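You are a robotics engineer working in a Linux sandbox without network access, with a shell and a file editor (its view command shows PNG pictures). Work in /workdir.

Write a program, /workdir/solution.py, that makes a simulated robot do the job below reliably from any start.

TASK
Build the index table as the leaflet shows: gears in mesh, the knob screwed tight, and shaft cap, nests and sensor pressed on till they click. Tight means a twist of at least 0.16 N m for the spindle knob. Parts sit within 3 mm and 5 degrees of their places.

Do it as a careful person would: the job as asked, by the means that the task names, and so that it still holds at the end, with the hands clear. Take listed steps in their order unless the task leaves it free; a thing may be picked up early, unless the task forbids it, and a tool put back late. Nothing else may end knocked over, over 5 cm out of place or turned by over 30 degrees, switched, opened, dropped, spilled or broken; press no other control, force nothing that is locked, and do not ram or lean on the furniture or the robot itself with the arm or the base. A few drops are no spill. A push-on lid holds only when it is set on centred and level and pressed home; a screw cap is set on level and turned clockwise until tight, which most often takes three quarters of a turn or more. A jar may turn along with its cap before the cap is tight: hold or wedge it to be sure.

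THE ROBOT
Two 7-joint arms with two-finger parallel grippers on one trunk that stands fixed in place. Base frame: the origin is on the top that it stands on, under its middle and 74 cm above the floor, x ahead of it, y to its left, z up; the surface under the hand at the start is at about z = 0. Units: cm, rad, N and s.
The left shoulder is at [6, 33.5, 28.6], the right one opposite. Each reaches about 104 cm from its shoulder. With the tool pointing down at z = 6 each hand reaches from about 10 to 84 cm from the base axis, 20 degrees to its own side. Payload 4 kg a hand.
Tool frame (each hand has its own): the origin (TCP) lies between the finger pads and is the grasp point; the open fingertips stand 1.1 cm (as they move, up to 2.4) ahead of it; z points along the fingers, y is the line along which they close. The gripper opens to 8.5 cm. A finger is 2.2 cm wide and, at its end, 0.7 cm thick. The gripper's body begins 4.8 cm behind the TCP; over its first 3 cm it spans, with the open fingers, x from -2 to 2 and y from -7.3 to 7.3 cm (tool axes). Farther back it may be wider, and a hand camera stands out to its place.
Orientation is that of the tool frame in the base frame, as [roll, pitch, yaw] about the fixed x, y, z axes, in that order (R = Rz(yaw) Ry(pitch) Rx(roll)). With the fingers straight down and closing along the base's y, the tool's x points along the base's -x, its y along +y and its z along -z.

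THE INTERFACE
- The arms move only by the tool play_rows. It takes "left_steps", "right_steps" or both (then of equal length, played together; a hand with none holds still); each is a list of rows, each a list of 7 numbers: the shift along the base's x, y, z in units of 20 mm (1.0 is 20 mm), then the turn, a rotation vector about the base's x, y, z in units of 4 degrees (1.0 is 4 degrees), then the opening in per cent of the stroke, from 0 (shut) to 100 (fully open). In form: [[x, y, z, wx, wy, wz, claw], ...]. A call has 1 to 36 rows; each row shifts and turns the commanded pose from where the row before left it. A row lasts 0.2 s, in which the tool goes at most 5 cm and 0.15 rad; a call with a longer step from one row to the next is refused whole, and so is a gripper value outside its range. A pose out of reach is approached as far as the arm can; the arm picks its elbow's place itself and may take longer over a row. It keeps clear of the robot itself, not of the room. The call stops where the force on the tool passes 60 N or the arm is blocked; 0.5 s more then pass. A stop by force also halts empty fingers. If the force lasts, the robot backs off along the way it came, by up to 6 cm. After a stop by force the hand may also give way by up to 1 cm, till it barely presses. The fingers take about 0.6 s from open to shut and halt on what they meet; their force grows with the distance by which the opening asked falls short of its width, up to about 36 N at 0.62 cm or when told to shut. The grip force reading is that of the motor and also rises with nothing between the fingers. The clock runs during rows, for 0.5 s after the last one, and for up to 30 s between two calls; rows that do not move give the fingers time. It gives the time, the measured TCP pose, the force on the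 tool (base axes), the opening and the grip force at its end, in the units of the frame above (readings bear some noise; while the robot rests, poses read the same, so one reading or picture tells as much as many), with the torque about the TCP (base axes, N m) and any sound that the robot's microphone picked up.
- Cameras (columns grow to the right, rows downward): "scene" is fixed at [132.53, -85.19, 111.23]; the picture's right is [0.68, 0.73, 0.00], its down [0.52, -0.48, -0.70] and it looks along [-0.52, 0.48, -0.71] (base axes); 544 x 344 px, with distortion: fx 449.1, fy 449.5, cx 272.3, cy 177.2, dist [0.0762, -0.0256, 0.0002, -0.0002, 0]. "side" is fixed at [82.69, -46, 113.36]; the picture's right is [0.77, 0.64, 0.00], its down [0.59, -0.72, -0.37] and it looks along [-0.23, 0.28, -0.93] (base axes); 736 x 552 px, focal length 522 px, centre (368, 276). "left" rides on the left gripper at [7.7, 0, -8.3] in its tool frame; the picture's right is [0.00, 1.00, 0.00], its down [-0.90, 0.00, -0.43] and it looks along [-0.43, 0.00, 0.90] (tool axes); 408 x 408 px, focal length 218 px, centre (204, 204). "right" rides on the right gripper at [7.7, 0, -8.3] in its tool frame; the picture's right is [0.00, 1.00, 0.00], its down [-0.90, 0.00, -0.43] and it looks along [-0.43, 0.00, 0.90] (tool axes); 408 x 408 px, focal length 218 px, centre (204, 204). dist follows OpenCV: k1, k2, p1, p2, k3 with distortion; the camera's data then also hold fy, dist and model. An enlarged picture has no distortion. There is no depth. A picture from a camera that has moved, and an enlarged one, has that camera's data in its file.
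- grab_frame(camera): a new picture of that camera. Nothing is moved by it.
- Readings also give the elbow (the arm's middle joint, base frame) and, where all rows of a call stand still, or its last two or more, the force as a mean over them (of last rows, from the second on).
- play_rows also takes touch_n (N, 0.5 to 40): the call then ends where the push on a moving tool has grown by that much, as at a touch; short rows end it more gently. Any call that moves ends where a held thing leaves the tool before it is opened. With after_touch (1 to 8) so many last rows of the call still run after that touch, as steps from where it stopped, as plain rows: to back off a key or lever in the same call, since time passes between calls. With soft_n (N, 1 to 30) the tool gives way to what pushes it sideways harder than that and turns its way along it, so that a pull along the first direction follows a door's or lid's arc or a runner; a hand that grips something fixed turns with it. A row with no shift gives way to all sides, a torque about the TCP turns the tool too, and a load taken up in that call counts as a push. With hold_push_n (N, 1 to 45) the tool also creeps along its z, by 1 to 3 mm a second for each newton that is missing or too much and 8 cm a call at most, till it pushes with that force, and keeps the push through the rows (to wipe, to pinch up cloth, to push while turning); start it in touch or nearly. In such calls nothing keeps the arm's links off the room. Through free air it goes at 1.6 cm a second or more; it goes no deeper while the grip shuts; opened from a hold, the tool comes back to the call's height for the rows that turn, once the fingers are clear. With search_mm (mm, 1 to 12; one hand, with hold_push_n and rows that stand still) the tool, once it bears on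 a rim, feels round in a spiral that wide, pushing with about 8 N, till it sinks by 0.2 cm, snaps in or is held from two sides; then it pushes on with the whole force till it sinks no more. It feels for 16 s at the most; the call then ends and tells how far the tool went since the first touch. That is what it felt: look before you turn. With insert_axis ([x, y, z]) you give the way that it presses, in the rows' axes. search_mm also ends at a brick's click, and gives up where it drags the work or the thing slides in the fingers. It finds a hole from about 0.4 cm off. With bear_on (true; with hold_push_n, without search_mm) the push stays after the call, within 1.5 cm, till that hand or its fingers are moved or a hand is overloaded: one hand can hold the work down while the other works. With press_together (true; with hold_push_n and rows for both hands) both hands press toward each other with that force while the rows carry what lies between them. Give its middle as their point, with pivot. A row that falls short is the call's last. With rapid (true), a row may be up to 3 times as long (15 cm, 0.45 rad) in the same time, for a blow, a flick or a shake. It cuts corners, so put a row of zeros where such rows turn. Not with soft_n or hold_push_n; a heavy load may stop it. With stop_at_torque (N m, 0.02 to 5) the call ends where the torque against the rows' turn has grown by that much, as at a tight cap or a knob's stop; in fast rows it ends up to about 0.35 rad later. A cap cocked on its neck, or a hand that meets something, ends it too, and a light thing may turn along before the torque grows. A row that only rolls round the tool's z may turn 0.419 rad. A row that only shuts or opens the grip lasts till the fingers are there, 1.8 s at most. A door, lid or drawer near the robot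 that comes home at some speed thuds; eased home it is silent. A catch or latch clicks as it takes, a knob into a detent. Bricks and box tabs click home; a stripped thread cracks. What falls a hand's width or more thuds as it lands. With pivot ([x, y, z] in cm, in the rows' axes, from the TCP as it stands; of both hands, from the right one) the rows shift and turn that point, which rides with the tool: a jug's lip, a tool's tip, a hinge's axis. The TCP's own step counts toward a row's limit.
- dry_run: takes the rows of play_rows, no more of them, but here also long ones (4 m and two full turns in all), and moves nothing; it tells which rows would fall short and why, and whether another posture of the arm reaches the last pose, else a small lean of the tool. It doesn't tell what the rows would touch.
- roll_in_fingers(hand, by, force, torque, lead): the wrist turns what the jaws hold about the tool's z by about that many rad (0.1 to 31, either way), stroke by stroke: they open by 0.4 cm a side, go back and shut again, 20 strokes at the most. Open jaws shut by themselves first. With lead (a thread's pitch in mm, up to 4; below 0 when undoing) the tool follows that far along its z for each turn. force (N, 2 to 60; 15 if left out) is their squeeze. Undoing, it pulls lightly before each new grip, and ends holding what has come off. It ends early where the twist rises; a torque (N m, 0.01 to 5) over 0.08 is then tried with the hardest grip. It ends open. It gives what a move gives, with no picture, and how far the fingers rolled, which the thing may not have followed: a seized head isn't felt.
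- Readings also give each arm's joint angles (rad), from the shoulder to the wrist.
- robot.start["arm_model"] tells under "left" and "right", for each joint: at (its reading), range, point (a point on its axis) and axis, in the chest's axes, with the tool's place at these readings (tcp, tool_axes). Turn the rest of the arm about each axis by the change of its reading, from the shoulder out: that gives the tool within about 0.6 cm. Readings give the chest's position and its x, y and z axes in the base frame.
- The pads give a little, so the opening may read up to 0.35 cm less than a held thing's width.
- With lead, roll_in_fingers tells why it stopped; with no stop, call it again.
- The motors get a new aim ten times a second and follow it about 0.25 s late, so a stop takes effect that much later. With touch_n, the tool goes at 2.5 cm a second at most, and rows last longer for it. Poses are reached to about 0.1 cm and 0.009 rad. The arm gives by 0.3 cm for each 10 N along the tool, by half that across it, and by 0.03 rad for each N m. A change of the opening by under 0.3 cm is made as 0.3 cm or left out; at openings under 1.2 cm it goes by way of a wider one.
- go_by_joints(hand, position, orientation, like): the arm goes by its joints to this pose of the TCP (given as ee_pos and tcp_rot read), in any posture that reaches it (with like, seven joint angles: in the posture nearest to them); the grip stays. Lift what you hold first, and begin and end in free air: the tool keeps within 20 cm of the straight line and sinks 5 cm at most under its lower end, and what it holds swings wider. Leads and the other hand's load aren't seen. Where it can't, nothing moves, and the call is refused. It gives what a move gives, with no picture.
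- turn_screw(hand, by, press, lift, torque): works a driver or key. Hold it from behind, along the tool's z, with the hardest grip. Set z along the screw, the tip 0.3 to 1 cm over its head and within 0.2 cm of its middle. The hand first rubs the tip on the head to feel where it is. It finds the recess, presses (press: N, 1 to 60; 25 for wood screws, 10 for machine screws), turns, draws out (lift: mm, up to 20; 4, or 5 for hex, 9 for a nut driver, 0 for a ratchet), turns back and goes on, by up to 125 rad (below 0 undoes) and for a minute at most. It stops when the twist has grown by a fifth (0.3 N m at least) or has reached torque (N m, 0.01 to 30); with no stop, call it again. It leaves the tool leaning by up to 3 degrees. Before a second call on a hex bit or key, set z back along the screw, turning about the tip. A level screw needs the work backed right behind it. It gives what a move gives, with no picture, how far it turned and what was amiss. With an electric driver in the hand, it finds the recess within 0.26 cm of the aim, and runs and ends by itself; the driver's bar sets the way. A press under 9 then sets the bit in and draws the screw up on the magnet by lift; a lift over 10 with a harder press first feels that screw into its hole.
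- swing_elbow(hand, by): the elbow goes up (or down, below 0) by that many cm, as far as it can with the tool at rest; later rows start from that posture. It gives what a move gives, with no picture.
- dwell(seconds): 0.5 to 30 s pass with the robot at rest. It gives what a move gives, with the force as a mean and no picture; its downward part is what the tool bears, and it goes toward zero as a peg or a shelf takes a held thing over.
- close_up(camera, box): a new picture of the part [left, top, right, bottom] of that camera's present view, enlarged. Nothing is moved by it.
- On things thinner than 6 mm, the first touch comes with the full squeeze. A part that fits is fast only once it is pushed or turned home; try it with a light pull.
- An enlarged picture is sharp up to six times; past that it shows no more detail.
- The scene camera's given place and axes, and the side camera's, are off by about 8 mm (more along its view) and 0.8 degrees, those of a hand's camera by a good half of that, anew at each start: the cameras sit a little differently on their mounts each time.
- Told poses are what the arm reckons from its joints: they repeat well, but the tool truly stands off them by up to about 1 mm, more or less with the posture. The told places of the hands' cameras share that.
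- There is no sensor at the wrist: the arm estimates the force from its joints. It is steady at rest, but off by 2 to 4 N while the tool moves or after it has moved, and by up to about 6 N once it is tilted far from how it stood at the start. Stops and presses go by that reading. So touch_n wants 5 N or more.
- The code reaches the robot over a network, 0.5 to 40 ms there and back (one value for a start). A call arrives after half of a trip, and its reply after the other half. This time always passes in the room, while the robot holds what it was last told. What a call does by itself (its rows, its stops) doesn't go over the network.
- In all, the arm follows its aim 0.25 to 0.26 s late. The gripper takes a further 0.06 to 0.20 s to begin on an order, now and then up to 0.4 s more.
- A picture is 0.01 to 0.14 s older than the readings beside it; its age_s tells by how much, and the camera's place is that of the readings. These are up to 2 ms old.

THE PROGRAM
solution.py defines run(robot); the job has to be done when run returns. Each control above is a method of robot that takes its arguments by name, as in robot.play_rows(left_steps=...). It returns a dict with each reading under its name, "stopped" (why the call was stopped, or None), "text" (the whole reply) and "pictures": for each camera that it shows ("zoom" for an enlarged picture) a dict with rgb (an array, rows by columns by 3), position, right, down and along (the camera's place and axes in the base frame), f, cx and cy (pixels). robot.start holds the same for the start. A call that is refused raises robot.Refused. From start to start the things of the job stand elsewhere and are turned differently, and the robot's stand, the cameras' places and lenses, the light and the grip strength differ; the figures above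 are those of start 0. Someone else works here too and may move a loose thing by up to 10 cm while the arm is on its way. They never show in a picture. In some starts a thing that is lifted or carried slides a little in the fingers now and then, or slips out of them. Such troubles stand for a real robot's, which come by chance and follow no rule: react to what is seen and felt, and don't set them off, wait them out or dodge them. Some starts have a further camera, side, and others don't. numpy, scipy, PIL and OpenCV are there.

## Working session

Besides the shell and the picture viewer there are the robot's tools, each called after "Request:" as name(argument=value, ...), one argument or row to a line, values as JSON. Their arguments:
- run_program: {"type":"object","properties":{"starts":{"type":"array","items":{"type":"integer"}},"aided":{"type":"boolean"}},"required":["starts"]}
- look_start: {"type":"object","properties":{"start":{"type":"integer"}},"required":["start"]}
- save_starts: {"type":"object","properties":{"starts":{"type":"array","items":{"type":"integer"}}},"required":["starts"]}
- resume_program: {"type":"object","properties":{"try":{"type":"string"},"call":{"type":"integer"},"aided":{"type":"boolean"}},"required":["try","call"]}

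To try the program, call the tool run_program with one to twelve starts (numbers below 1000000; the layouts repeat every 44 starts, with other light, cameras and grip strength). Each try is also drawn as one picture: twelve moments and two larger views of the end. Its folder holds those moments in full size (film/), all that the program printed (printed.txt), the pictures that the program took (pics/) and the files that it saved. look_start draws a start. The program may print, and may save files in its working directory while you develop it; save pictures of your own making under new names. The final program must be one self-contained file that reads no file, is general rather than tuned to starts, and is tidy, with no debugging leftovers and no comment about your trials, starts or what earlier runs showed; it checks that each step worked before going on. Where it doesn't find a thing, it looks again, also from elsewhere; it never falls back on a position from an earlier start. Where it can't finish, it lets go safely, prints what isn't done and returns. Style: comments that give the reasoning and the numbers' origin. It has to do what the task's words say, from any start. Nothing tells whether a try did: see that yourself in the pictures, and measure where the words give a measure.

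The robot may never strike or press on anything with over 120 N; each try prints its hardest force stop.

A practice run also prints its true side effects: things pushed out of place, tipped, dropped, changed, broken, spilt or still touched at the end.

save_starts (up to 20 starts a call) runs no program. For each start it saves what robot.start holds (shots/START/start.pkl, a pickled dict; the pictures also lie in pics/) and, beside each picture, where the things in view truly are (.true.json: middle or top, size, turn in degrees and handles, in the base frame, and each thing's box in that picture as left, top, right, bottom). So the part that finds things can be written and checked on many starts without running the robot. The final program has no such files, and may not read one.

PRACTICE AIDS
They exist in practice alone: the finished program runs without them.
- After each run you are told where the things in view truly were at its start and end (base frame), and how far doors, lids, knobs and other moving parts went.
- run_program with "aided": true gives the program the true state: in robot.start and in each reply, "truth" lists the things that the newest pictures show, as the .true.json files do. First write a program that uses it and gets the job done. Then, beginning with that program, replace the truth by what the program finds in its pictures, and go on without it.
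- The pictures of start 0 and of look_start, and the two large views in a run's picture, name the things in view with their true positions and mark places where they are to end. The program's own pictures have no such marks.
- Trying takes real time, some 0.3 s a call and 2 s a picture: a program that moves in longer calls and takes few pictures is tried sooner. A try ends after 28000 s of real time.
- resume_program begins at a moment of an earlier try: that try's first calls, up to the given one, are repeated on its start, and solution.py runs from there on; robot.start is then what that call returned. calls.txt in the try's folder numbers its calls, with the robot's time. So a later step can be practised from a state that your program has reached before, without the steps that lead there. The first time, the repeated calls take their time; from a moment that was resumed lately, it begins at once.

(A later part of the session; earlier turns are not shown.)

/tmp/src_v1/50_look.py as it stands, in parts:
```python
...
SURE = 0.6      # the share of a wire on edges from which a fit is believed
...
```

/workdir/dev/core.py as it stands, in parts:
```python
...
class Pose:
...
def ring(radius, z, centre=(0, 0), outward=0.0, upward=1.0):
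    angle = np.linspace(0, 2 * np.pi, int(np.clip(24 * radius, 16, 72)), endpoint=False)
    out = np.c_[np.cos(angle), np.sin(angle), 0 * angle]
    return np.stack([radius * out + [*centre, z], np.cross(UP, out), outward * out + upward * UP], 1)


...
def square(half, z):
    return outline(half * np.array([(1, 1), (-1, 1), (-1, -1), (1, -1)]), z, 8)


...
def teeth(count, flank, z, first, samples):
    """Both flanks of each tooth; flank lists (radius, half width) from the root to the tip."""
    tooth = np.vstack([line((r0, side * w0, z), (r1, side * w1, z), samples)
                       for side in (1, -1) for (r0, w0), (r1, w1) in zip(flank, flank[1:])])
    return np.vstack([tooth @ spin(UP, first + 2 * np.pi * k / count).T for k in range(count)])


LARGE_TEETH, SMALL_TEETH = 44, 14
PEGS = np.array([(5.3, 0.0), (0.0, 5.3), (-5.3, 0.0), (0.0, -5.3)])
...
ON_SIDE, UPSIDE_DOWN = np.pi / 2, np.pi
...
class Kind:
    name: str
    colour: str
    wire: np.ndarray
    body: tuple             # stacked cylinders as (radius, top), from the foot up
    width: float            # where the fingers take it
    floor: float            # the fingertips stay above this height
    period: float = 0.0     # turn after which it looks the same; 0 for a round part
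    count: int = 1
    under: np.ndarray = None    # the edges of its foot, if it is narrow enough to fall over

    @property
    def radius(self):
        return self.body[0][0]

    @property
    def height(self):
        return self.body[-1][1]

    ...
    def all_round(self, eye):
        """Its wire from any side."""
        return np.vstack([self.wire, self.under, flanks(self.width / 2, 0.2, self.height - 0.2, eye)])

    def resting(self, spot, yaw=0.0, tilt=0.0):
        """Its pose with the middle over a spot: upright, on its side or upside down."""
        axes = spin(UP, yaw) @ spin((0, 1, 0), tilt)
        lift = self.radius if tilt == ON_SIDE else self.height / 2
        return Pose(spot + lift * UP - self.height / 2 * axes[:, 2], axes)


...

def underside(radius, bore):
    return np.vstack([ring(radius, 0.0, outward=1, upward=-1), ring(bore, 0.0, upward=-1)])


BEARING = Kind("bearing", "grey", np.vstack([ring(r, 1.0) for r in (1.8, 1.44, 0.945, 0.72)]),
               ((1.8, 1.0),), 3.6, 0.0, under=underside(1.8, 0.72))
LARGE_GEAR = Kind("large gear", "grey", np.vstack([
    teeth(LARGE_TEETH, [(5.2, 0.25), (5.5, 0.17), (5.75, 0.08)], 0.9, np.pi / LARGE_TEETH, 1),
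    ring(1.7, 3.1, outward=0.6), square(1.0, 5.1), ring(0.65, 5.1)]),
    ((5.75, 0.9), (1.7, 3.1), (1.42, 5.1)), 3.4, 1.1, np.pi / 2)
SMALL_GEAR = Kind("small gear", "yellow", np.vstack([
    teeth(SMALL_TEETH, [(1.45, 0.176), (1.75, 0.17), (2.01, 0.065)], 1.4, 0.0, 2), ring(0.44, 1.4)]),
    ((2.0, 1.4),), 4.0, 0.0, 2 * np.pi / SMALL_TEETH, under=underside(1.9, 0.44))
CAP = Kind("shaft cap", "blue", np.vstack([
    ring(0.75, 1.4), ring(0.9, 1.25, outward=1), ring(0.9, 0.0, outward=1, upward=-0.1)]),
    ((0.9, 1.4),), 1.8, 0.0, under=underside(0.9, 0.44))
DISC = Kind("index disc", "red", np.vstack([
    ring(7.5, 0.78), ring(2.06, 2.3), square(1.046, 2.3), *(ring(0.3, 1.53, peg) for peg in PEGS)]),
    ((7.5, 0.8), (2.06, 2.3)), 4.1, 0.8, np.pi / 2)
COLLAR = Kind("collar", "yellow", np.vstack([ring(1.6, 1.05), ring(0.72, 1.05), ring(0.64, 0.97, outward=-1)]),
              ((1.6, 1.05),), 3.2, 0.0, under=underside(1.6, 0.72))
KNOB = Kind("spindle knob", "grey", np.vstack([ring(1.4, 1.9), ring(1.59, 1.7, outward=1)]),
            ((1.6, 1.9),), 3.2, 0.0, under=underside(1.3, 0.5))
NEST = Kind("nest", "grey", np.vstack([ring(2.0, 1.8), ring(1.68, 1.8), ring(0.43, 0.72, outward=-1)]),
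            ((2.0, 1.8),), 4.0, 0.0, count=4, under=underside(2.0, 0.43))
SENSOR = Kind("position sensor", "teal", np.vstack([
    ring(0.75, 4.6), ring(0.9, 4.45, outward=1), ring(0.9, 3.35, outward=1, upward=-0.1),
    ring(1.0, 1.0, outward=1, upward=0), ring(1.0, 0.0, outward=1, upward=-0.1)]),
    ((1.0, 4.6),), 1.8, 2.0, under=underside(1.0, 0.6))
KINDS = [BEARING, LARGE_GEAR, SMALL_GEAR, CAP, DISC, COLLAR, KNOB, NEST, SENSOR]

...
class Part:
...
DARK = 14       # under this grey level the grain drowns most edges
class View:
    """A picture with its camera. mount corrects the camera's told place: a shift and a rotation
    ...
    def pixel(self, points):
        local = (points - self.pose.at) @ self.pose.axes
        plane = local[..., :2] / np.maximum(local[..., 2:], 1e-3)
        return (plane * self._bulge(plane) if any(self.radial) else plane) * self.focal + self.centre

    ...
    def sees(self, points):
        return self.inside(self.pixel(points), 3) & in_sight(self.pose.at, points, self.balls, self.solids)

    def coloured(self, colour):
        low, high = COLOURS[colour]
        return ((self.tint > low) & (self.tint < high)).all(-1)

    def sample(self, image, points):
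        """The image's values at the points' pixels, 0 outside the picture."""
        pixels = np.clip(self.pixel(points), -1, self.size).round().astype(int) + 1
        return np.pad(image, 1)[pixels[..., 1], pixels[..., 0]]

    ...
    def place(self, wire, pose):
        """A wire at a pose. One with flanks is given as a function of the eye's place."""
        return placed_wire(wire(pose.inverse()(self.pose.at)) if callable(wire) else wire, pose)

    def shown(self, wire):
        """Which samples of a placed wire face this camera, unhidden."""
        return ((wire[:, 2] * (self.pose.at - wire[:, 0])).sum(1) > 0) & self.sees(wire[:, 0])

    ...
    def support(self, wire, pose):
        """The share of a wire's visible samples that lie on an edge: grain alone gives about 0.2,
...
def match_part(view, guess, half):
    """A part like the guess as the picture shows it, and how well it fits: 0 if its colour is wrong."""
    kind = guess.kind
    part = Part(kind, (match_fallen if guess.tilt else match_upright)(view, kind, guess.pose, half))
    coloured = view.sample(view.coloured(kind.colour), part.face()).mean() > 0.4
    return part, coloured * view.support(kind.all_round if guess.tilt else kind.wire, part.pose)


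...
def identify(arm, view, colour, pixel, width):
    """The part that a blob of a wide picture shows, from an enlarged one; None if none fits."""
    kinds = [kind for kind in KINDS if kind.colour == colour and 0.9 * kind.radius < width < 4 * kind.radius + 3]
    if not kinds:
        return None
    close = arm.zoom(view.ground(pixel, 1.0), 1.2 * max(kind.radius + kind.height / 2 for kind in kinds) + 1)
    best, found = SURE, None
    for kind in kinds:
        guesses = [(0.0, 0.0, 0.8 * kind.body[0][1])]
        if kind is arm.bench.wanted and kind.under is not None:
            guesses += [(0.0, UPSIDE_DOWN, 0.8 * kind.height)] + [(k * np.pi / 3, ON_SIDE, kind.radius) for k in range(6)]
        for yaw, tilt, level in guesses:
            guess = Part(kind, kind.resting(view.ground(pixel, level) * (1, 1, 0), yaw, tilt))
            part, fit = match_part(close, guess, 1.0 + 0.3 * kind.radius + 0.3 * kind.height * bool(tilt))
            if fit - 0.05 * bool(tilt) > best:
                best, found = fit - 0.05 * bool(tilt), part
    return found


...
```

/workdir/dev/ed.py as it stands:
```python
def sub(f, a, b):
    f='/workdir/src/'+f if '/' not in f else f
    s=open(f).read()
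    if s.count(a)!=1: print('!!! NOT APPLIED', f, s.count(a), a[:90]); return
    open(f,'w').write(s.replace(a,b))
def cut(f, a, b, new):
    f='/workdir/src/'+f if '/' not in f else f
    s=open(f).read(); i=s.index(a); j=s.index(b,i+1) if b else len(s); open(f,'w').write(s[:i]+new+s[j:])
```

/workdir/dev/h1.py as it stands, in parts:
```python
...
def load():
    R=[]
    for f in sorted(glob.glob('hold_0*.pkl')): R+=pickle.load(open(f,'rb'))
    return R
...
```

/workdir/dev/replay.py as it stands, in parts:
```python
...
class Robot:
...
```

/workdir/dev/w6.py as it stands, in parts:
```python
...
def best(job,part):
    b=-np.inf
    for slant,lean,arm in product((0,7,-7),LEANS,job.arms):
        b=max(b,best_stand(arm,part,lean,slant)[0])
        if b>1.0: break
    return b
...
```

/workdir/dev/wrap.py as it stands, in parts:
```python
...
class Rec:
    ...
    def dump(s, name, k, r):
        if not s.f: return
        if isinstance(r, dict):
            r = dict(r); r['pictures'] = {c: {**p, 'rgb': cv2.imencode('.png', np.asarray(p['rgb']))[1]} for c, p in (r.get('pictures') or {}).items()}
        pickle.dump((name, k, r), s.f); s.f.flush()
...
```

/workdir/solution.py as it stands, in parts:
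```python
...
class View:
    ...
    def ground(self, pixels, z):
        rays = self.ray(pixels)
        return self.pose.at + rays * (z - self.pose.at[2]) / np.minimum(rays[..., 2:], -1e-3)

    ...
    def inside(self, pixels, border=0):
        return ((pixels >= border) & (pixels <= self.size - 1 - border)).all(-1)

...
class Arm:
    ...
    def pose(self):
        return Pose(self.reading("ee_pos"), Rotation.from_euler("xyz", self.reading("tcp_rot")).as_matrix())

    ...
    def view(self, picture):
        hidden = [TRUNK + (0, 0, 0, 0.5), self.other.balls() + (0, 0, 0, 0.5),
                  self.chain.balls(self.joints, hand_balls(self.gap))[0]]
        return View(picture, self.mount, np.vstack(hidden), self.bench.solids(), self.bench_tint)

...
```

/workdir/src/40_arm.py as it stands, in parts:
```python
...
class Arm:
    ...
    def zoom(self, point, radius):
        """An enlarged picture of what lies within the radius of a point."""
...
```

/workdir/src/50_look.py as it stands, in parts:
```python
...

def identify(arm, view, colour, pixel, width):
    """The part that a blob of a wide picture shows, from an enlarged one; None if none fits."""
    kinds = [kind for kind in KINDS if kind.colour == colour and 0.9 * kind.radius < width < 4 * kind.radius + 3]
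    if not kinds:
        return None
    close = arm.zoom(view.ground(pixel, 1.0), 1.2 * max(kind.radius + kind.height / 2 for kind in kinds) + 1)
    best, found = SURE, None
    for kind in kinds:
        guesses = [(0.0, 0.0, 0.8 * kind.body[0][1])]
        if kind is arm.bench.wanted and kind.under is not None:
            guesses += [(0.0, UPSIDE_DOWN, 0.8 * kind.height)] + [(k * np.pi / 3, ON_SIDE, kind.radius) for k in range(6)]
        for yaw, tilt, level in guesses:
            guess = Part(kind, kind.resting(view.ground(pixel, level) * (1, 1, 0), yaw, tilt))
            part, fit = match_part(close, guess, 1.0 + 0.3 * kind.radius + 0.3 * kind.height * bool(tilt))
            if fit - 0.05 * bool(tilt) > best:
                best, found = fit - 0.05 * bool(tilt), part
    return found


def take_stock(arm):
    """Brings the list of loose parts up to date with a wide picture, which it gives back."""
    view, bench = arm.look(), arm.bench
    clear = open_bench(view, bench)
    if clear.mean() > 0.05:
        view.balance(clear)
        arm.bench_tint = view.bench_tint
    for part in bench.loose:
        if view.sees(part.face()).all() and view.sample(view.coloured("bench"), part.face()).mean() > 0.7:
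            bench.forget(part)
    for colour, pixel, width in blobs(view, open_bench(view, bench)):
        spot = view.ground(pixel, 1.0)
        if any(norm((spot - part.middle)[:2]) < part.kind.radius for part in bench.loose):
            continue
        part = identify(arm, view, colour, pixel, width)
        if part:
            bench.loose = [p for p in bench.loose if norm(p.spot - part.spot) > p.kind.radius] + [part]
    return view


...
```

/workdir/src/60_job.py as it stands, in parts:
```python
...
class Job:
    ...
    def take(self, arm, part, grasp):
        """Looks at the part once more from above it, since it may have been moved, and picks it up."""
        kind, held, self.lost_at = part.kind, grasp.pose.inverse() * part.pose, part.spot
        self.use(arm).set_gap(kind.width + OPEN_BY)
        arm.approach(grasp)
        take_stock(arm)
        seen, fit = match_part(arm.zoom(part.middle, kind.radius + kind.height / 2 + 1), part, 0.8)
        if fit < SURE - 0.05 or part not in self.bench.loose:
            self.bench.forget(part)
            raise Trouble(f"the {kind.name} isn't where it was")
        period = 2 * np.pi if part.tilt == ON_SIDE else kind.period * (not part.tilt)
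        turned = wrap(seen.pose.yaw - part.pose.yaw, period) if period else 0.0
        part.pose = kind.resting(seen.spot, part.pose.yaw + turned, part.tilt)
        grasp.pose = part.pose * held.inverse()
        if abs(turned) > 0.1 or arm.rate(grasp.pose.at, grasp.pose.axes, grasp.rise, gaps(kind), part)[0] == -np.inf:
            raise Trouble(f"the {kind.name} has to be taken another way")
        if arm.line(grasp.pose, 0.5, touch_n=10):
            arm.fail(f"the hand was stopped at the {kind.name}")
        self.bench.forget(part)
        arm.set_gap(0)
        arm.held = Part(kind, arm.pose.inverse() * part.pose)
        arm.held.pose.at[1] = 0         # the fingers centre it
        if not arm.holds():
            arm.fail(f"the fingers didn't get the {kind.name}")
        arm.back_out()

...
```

View /workdir/dev/a.png

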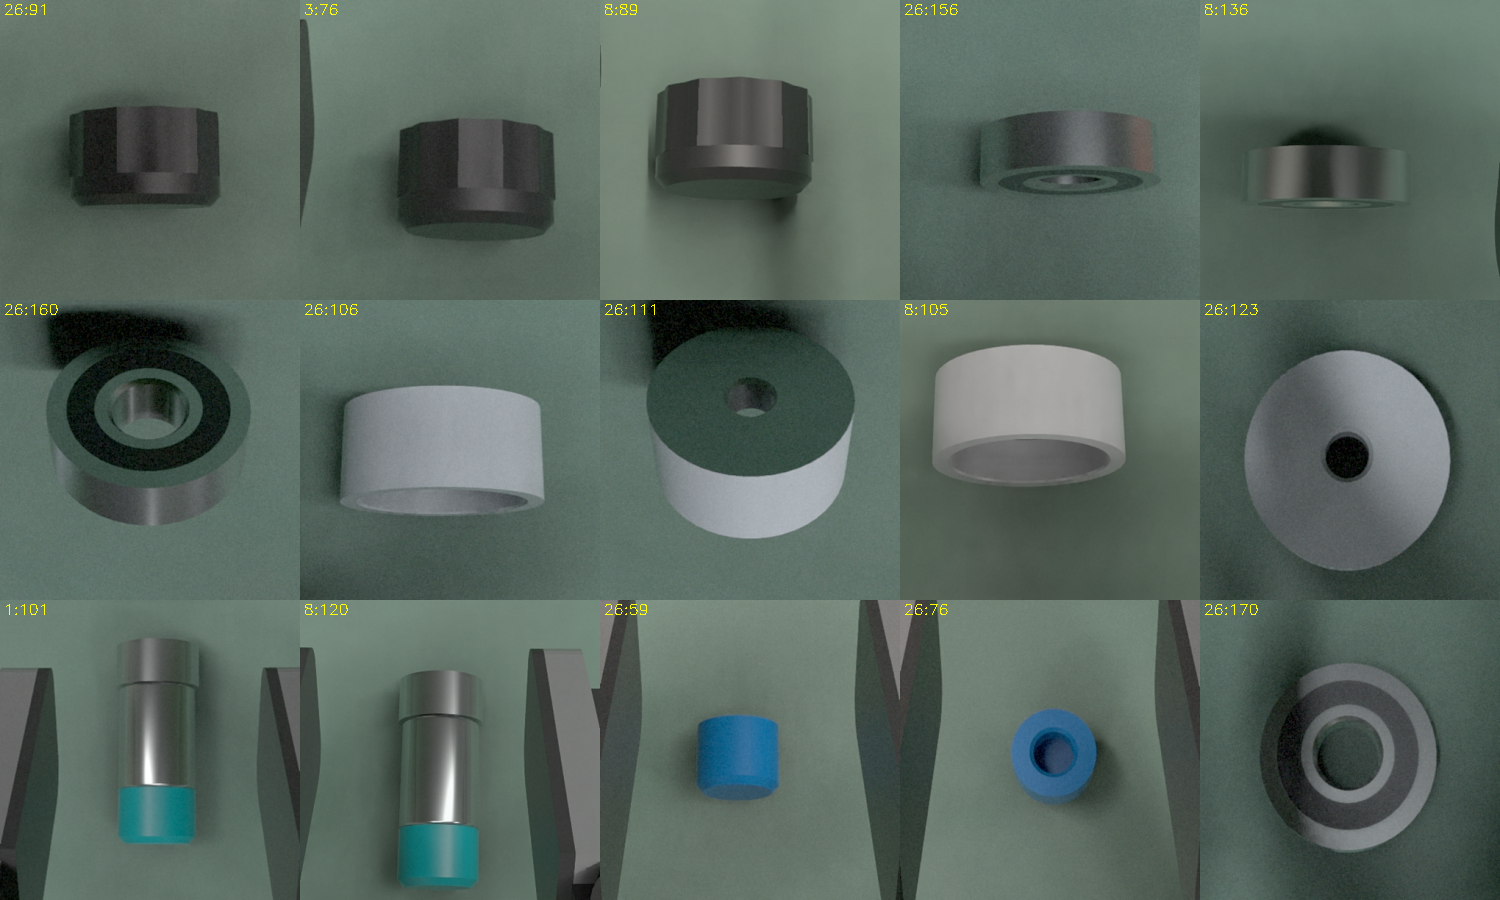

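```bash
cd /workdir/dev && cat > grab.py <<'E'
"""grab.py RUN: replays with the run's own program; saves the inputs of identify and of UPSET looks"""
import sys,os,pickle,types,numpy as np
os.environ['REPLAY']='1'
from replay import *
run=sys.argv[1]; m=types.ModuleType('sol'); sys.modules['sol']=m; g=m.__dict__
exec(compile(open('../runs/%s/solution.py'%run).read(),'sol','exec'),g)
out=[]; last={}
V=g['View']; init=V.__init__
def i2(s,picture,mount=np.zeros(6),balls=np.zeros((0,4)),solids=(),bench_tint=None):
    init(s,picture,mount,balls,solids,bench_tint); s.args=(picture,mount,balls,list(solids),bench_tint); last['v']=s
V.__init__=i2
idn=g['_identify']; inside=[0]
def idf(arm,view,colour,pixel,width):
    inside[0]=1; last['v']=None; p=idn(arm,view,colour,pixel,width); inside[0]=0
    if last['v'] is not None: out.append(dict(run=run,n=g['_n'][0],what='blob',args=last['v'].args,colour=colour,width=width,g0=view.ground(pixel,0.0),g1=view.ground(pixel,1.0),res=p and (p.kind.name,p.pose.at,p.pose.axes)))
    return p
g['_identify']=idf
if 'match_part' in g:
    mp=g['match_part']
    def mpf(view,guess,half):
        r=mp(view,guess,half)
        if not inside[0]: out.append(dict(run=run,n=g['_n'][0],what='look',args=view.args,res=(guess.kind.name,guess.pose.at.copy(),guess.pose.axes.copy()),fit=r[1]))
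        return r
    g['match_part']=mpf
g['log']=lambda *a:None
try: g['run'](Robot('../runs/'+run))
except End as e: print(e)
pickle.dump(out,open('id_%s.pkl'%run,'wb')); print(run,len(out))
E
export OMP_NUM_THREADS=1; time (printf '%s\n' 014_start1 014_start3 014_start8 014_start26 | xargs -P2 -n1 python grab.py 2>&1 | tail -12)
```

```text
real 49 cpu 48 rss 253
014_start1 55
real 57 cpu 57 rss 245
014_start3 59
real 45 cpu 44 rss 230
014_start8 41
real 58 cpu 58 rss 243
014_start26 52
real	1m56.543s
user	3m26.613s
sys	0m1.116s
```

```bash
cd /workdir/dev && export OMP_NUM_THREADS=1; time (ls ../runs | grep 011_ | xargs -P2 -n1 python grab.py 2>&1 | grep 011_ | tr '\n' ' ')
cd /workdir && PYTHONPATH=dev python - <<'E'
from ed import *
sub('src/10_head.py','''def underside(radius, bore):
    return np.vstack([ring(radius, 0.0, outward=1, upward=-1), ring(bore, 0.0, upward=-1)])
''','''def underside(*radii):
    return np.vstack([ring(radius, 0.0, upward=-1) for radius in radii])


def hoop(radius, z):
    """An edge round a part's side."""
    return ring(radius, z, outward=1, upward=0)
''')
cut('src/10_head.py','BEARING = Kind(','KINDS = [','''BEARING = Kind("bearing", "grey", np.vstack([ring(r, 1.0) for r in (1.8, 1.44, 0.945, 0.72)]),
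               ((1.8, 1.0),), 3.6, 0.0, hidden=(underside(1.8, 1.44, 0.945, 0.72), hoop(1.8, 0.0), hoop(1.8, 1.0)))
LARGE_GEAR = Kind("large gear", "grey", np.vstack([
    teeth(LARGE_TEETH, [(5.2, 0.25), (5.5, 0.17), (5.75, 0.08)], 0.9, np.pi / LARGE_TEETH, 1),
    ring(1.7, 3.1, outward=0.6), square(1.0, 5.1), ring(0.65, 5.1)]),
    ((5.75, 0.9), (1.7, 3.1), (1.42, 5.1)), 3.4, 1.1, np.pi / 2)
SMALL_GEAR = Kind("small gear", "yellow", np.vstack([
    teeth(SMALL_TEETH, [(1.45, 0.176), (1.75, 0.17), (2.01, 0.065)], 1.4, 0.0, 2), ring(0.44, 1.4)]),
    ((2.0, 1.4),), 4.0, 0.0, 2 * np.pi / SMALL_TEETH, hidden=(underside(0.44), hoop(1.9, 0.0), hoop(1.9, 1.4)))
CAP = Kind("shaft cap", "blue", np.vstack([
    ring(0.75, 1.4), ring(0.9, 1.25, outward=1), ring(0.9, 0.0, outward=1, upward=-0.1)]),
    ((0.9, 1.4),), 1.8, 0.0, hidden=(underside(0.9, 0.5),))
DISC = Kind("index disc", "red", np.vstack([
    ring(7.5, 0.78), ring(2.06, 2.3), square(1.046, 2.3), *(ring(0.3, 1.53, peg) for peg in PEGS)]),
    ((7.5, 0.8), (2.06, 2.3)), 4.1, 0.8, np.pi / 2)
COLLAR = Kind("collar", "yellow", np.vstack([ring(1.6, 1.05), ring(0.72, 1.05), ring(0.64, 0.97, outward=-1)]),
              ((1.6, 1.05),), 3.2, 0.0, hidden=(underside(1.6, 0.72), hoop(1.6, 0.0), hoop(1.6, 1.05)))
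KNOB = Kind("spindle knob", "grey", np.vstack([ring(1.4, 1.9), ring(1.59, 1.7, outward=1)]),
            ((1.6, 1.9),), 3.2, 0.0, hidden=(underside(1.6, 0.6), hoop(1.6, 0.0), hoop(1.6, 1.3)))
NEST = Kind("nest", "grey", np.vstack([ring(2.0, 1.8), ring(1.68, 1.8), ring(0.43, 0.72, outward=-1)]),
            ((2.0, 1.8),), 4.0, 0.0, count=4, hidden=(underside(2.0, 0.43), hoop(2.0, 0.0), hoop(2.0, 1.8)))
SENSOR = Kind("position sensor", "teal", np.vstack([
    ring(0.75, 4.6), ring(0.9, 4.45, outward=1), ring(0.9, 3.35, outward=1, upward=-0.1),
    ring(1.0, 1.0, outward=1, upward=0), ring(1.0, 0.0, outward=1, upward=-0.1)]),
    ((1.0, 4.6),), 1.8, 2.0, hidden=(underside(1.0, 0.6),))
''')
sub('src/10_head.py','''    under: np.ndarray = None    # the edges of its foot, if it is narrow enough to fall over
''','''    hidden: tuple = ()      # the further edges that show once it has fallen over; the wide parts don't
''')
sub('src/10_head.py','self.wire, self.under, flanks','self.wire, *self.hidden, flanks')
sub('src/50_look.py','kind.under is not None','kind.hidden')
E
grep -n "KINDS = " src/10_head.py; dev/build.sh dev/wrap.py
cat > dev/k1.py <<'E'
import pickle,glob,sys,cv2,numpy as np
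import core as C
np.set_printoptions(precision=2,suppress=True,linewidth=200)
K={k.name:k for k in C.KINDS}; ims=[]
for f in sorted(glob.glob('id_014*.pkl')):
    for r in pickle.load(open(f,'rb')):
        if r['what']!='look': continue
        p=C.Part(K[r['res'][0]],C.Pose(*r['res'][1:]))
        if not p.tilt: continue
        v=C.View(*r['args']); s,fit=C.match_part(v,p,0.8)
        sup=v.support(p.kind.all_round,s.pose)
        im=(255*(v.rgb[...,::-1]/255)**.6).astype(np.uint8).copy(); w=v.place(p.kind.all_round,s.pose)
        for u in v.pixel(w[v.shown(w),0]): cv2.circle(im,(int(u[0]*16),int(u[1]*16)),14,(255,0,255),-1,cv2.LINE_AA,4)
        im=cv2.resize(im,(250,250),interpolation=cv2.INTER_AREA); cv2.putText(im,'%s:%d %.2f %.2f (%.2f)'%(r['run'][9:],r['n'],fit,sup,r['fit']),(3,14),0,.45,(0,255,255),1); ims.append((sup,im))
print(len(ims),np.array(sorted(s for s,_ in ims)))
ims=[im for _,im in sorted(ims,key=lambda x:x[0])][:18]
cv2.imwrite('a.png',np.vstack([np.hstack(ims[i:i+6]) for i in range(0,18,6)]))
E
cd dev; python k1.py
```

```text
280:KINDS = [BEARING, LARGE_GEAR, SMALL_GEAR, CAP, DISC, COLLAR, KNOB, NEST, SENSOR]
38 [0.1  0.26 0.32 0.33 0.45 0.47 0.5  0.53 0.53 0.6  0.62 0.66 0.66 0.68 0.68 0.69 0.7  0.7  0.71 0.71 0.74 0.75 0.76 0.78 0.79 0.81 0.83 0.85 0.85 0.86 0.87 0.87 0.87 0.88 0.93 0.93 0.93 0.95]
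real	1m16.808s
user	2m26.213s
sys	0m2.348s
```

View /workdir/dev/a.png

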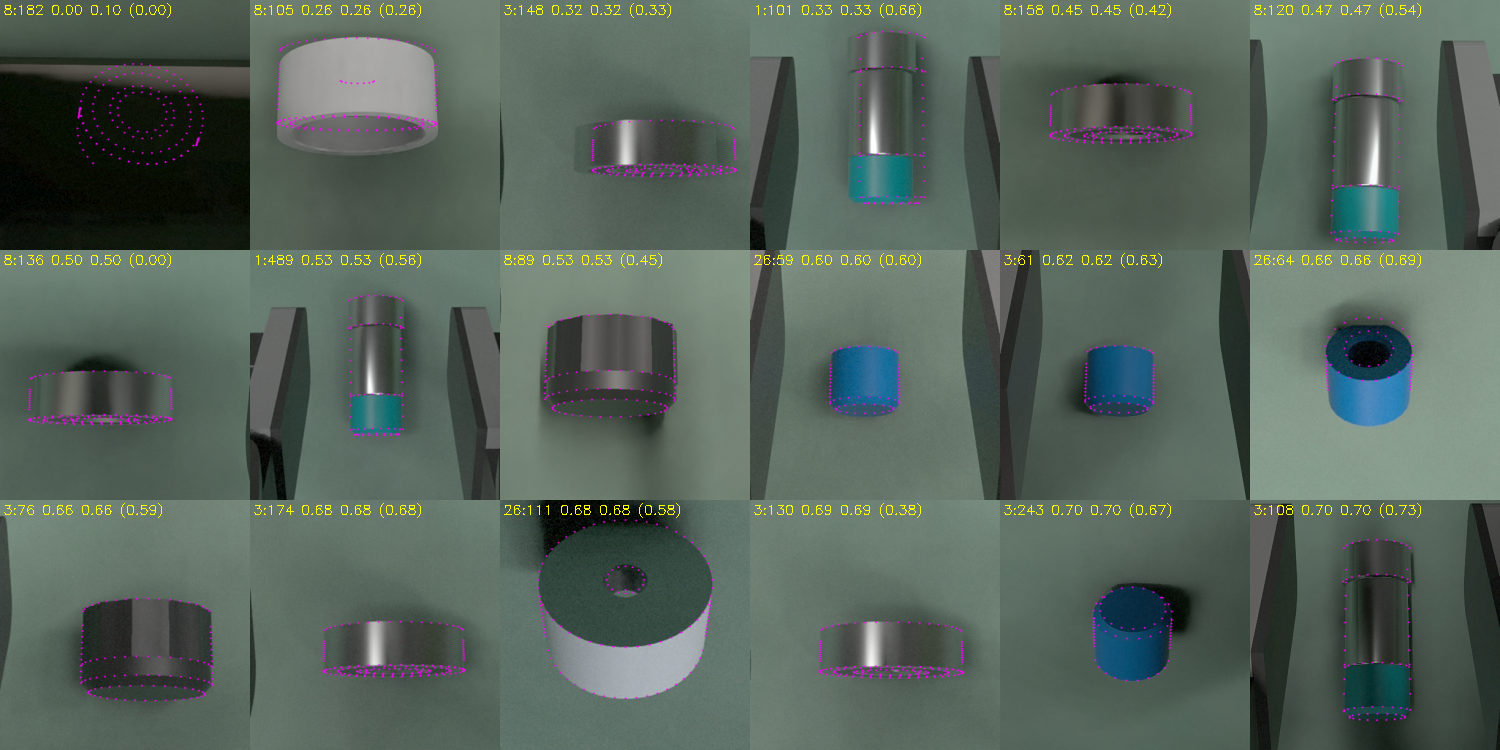

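```bash
cd /workdir/dev && export OMP_NUM_THREADS=1; ls id_*; python grab.py 011_start44 2>&1 | tail -4
cat > k2.py <<'E'
import pickle,glob,sys,cv2,numpy as np
import core as C
from types import SimpleNamespace as NS
np.set_printoptions(precision=2,suppress=True,linewidth=200)
K={k.name:k for k in C.KINDS}; ims=[]
for f in sorted(glob.glob(sys.argv[1])):
    for r in pickle.load(open(f,'rb')):
        if r['what']!='blob' or r['colour']!='grey': continue
        if r['res'] and r['res'][2][2,2]>.9: continue
        v=C.View(*r['args']); best=(0,None)
        for kind in (C.BEARING,C.KNOB,C.NEST):
            for yaw,tilt,level in [(0.0, C.UPSIDE_DOWN, 0.8 * kind.height)] + [(k * np.pi / 3, C.ON_SIDE, kind.radius) for k in range(6)]:
                g=C.Part(kind,kind.resting((r['g0']+level*(r['g1']-r['g0']))*(1,1,0),yaw,tilt))
                p,fit=C.match_part(v,g,1.0+.3*kind.radius+.3*kind.height)
                if fit>=best[0]: best=(fit,p)
        fit,p=best
        im=(255*(v.rgb[...,::-1]/255)**.6).astype(np.uint8).copy(); w=v.place(p.kind.all_round,p.pose)
        for u in v.pixel(w[v.shown(w),0]): cv2.circle(im,(int(u[0]*16),int(u[1]*16)),14,(255,0,255),-1,cv2.LINE_AA,4)
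        im=cv2.resize(im,(250,250),interpolation=cv2.INTER_AREA); cv2.putText(im,'%s:%d %s %.2f seen %.2f'%(r['run'][9:],r['n'],p.kind.name[-4:],fit,v.sees(w[:,0]).mean()),(3,14),0,.45,(0,255,255),1); ims.append((fit,im))
print(len(ims),np.array(sorted(s for s,_ in ims)))
ims=[im for _,im in sorted(ims,key=lambda x:-x[0])][:18]
while len(ims)<18: ims.append(0*ims[0])
cv2.imwrite('a.png',np.vstack([np.hstack(ims[i:i+6]) for i in range(0,18,6)]))
E
python k2.py 'id_014*.pkl'
```

```text
id_014_start1.pkl
id_014_start26.pkl
id_014_start3.pkl
id_014_start8.pkl
    inside[0]=1; last['v']=None; p=idn(arm,view,colour,pixel,width); inside[0]=0
                                   ~~~^^^^^^^^^^^^^^^^^^^^^^^^^^^^^
  File "sol", line 1056, in identify
TypeError: mpf() takes 3 positional arguments but 4 were given
45 [0.12 0.18 0.21 0.34 0.35 0.36 0.36 0.36 0.37 0.37 0.39 0.43 0.43 0.43 0.45 0.48 0.48 0.48 0.49 0.5  0.5  0.5  0.55 0.57 0.58 0.6  0.6  0.62 0.66 0.67 0.68 0.68 0.71 0.73 0.73 0.75 0.76 0.78 0.83
 0.85 0.85 0.85 0.86 0.86 0.9 ]
```

View /workdir/dev/a.png

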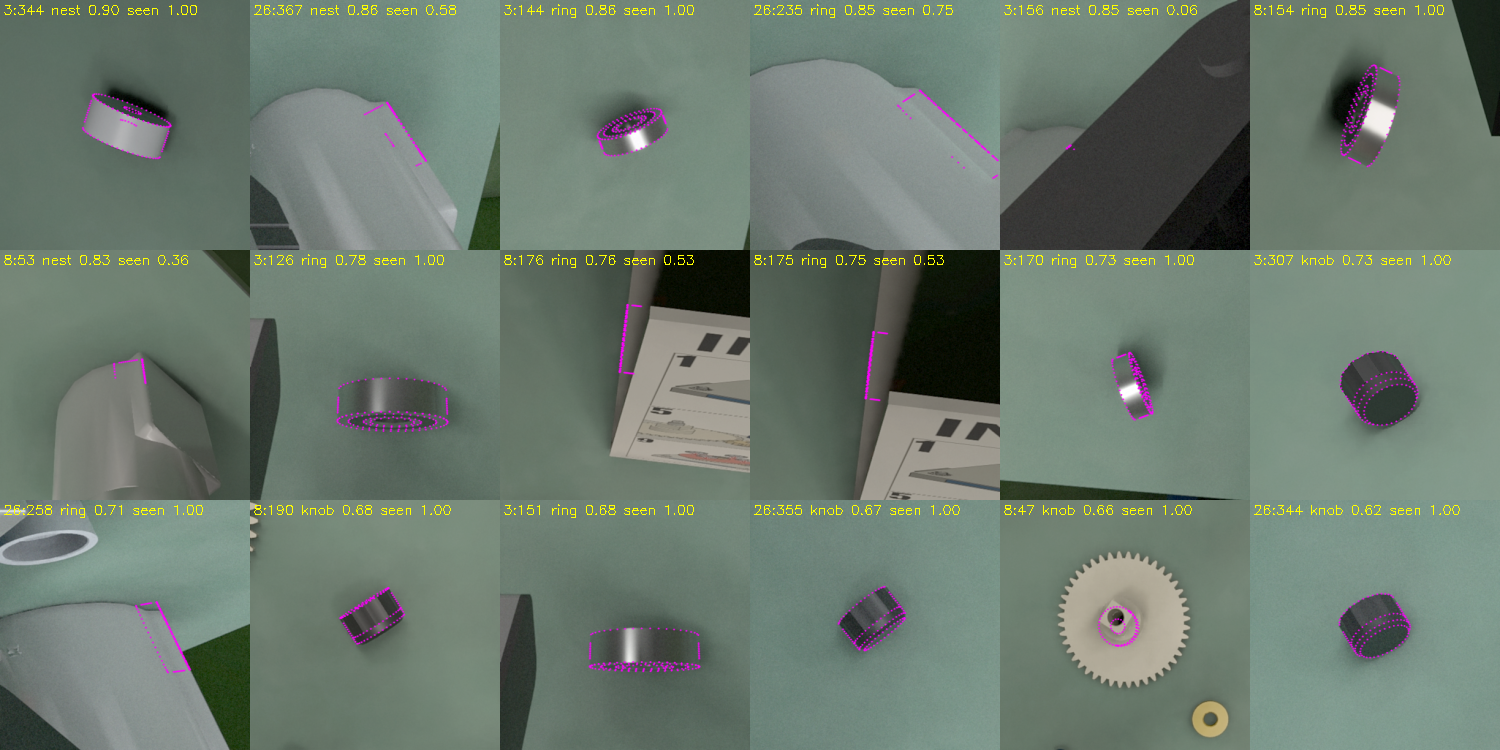

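```bash
cd /workdir && PYTHONPATH=dev python - <<'E'
from ed import *
cut('src/50_look.py','def identify(','def take_stock(','''def stands_free(view, part):
    """Whether bench or shadow shows all round a part. Seen edge on, a fallen part is a mere
    oblong, which the corners of the robot's feet and of the leaflet would fit as well."""
    halo = Pose(part.middle, view.pose.axes)(ring(part.kind.reach + 0.3, 0)[:, 0])
    bare = view.coloured("bench") | (view.smooth.max(-1) < DARK)
    return (view.sample(bare, halo) & view.sees(halo)).mean() > 0.7


def identify(arm, view, colour, pixel, width):
    """The part that a blob of a wide picture shows, from an enlarged one; None if none fits."""
    kinds = [kind for kind in KINDS if kind.colour == colour and 0.9 * kind.radius < width < 4 * kind.radius + 3]
    if not kinds:
        return None
    close = arm.zoom(view.ground(pixel, 1.0), 1.2 * max(kind.radius + kind.height / 2 for kind in kinds) + 1)

    def match(kind, level, yaw=0.0, tilt=0.0):
        guess = Part(kind, kind.resting(view.ground(pixel, level) * (1, 1, 0), yaw, tilt))
        part, fit = match_part(close, guess, 1.0 + 0.3 * kind.radius + 0.3 * kind.height * bool(tilt))
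        return part, fit * (not tilt or stands_free(close, part))

    fits, kind = [match(kind, 0.8 * kind.body[0][1]) for kind in kinds], arm.bench.wanted
    if kind in kinds and kind.hidden and max(fit for _, fit in fits) < SURE + 0.2:
        fits += [match(kind, 0.8 * kind.height, 0.0, UPSIDE_DOWN)]
        fits += [match(kind, kind.radius, k * np.pi / 3, ON_SIDE) for k in range(6)]
    part, fit = max(fits, key=lambda each: each[1])
    return part if fit > SURE else None


''')
sub('src/60_job.py','if fit < SURE - 0.05 or part not in','if fit < SURE - (0.15 if part.tilt else 0.05) or part not in')
E
dev/build.sh dev/wrap.py; cd dev; sed -i 's/if fit>=best\[0\]/fit*=C.stands_free(v,p)\n                if fit>=best[0]/' k2.py; sed -i 's/^                fit\*=/                fit*=/' k2.py; OMP_NUM_THREADS=1 python k2.py 'id_014*.pkl'
```

```text
45 [0.   0.   0.   0.   0.   0.   0.   0.   0.   0.   0.   0.   0.   0.   0.   0.   0.   0.   0.   0.   0.   0.   0.   0.   0.   0.   0.   0.   0.   0.12 0.21 0.34 0.37 0.43 0.6  0.62 0.67 0.68 0.68
 0.73 0.73 0.78 0.85 0.86 0.9 ]
```

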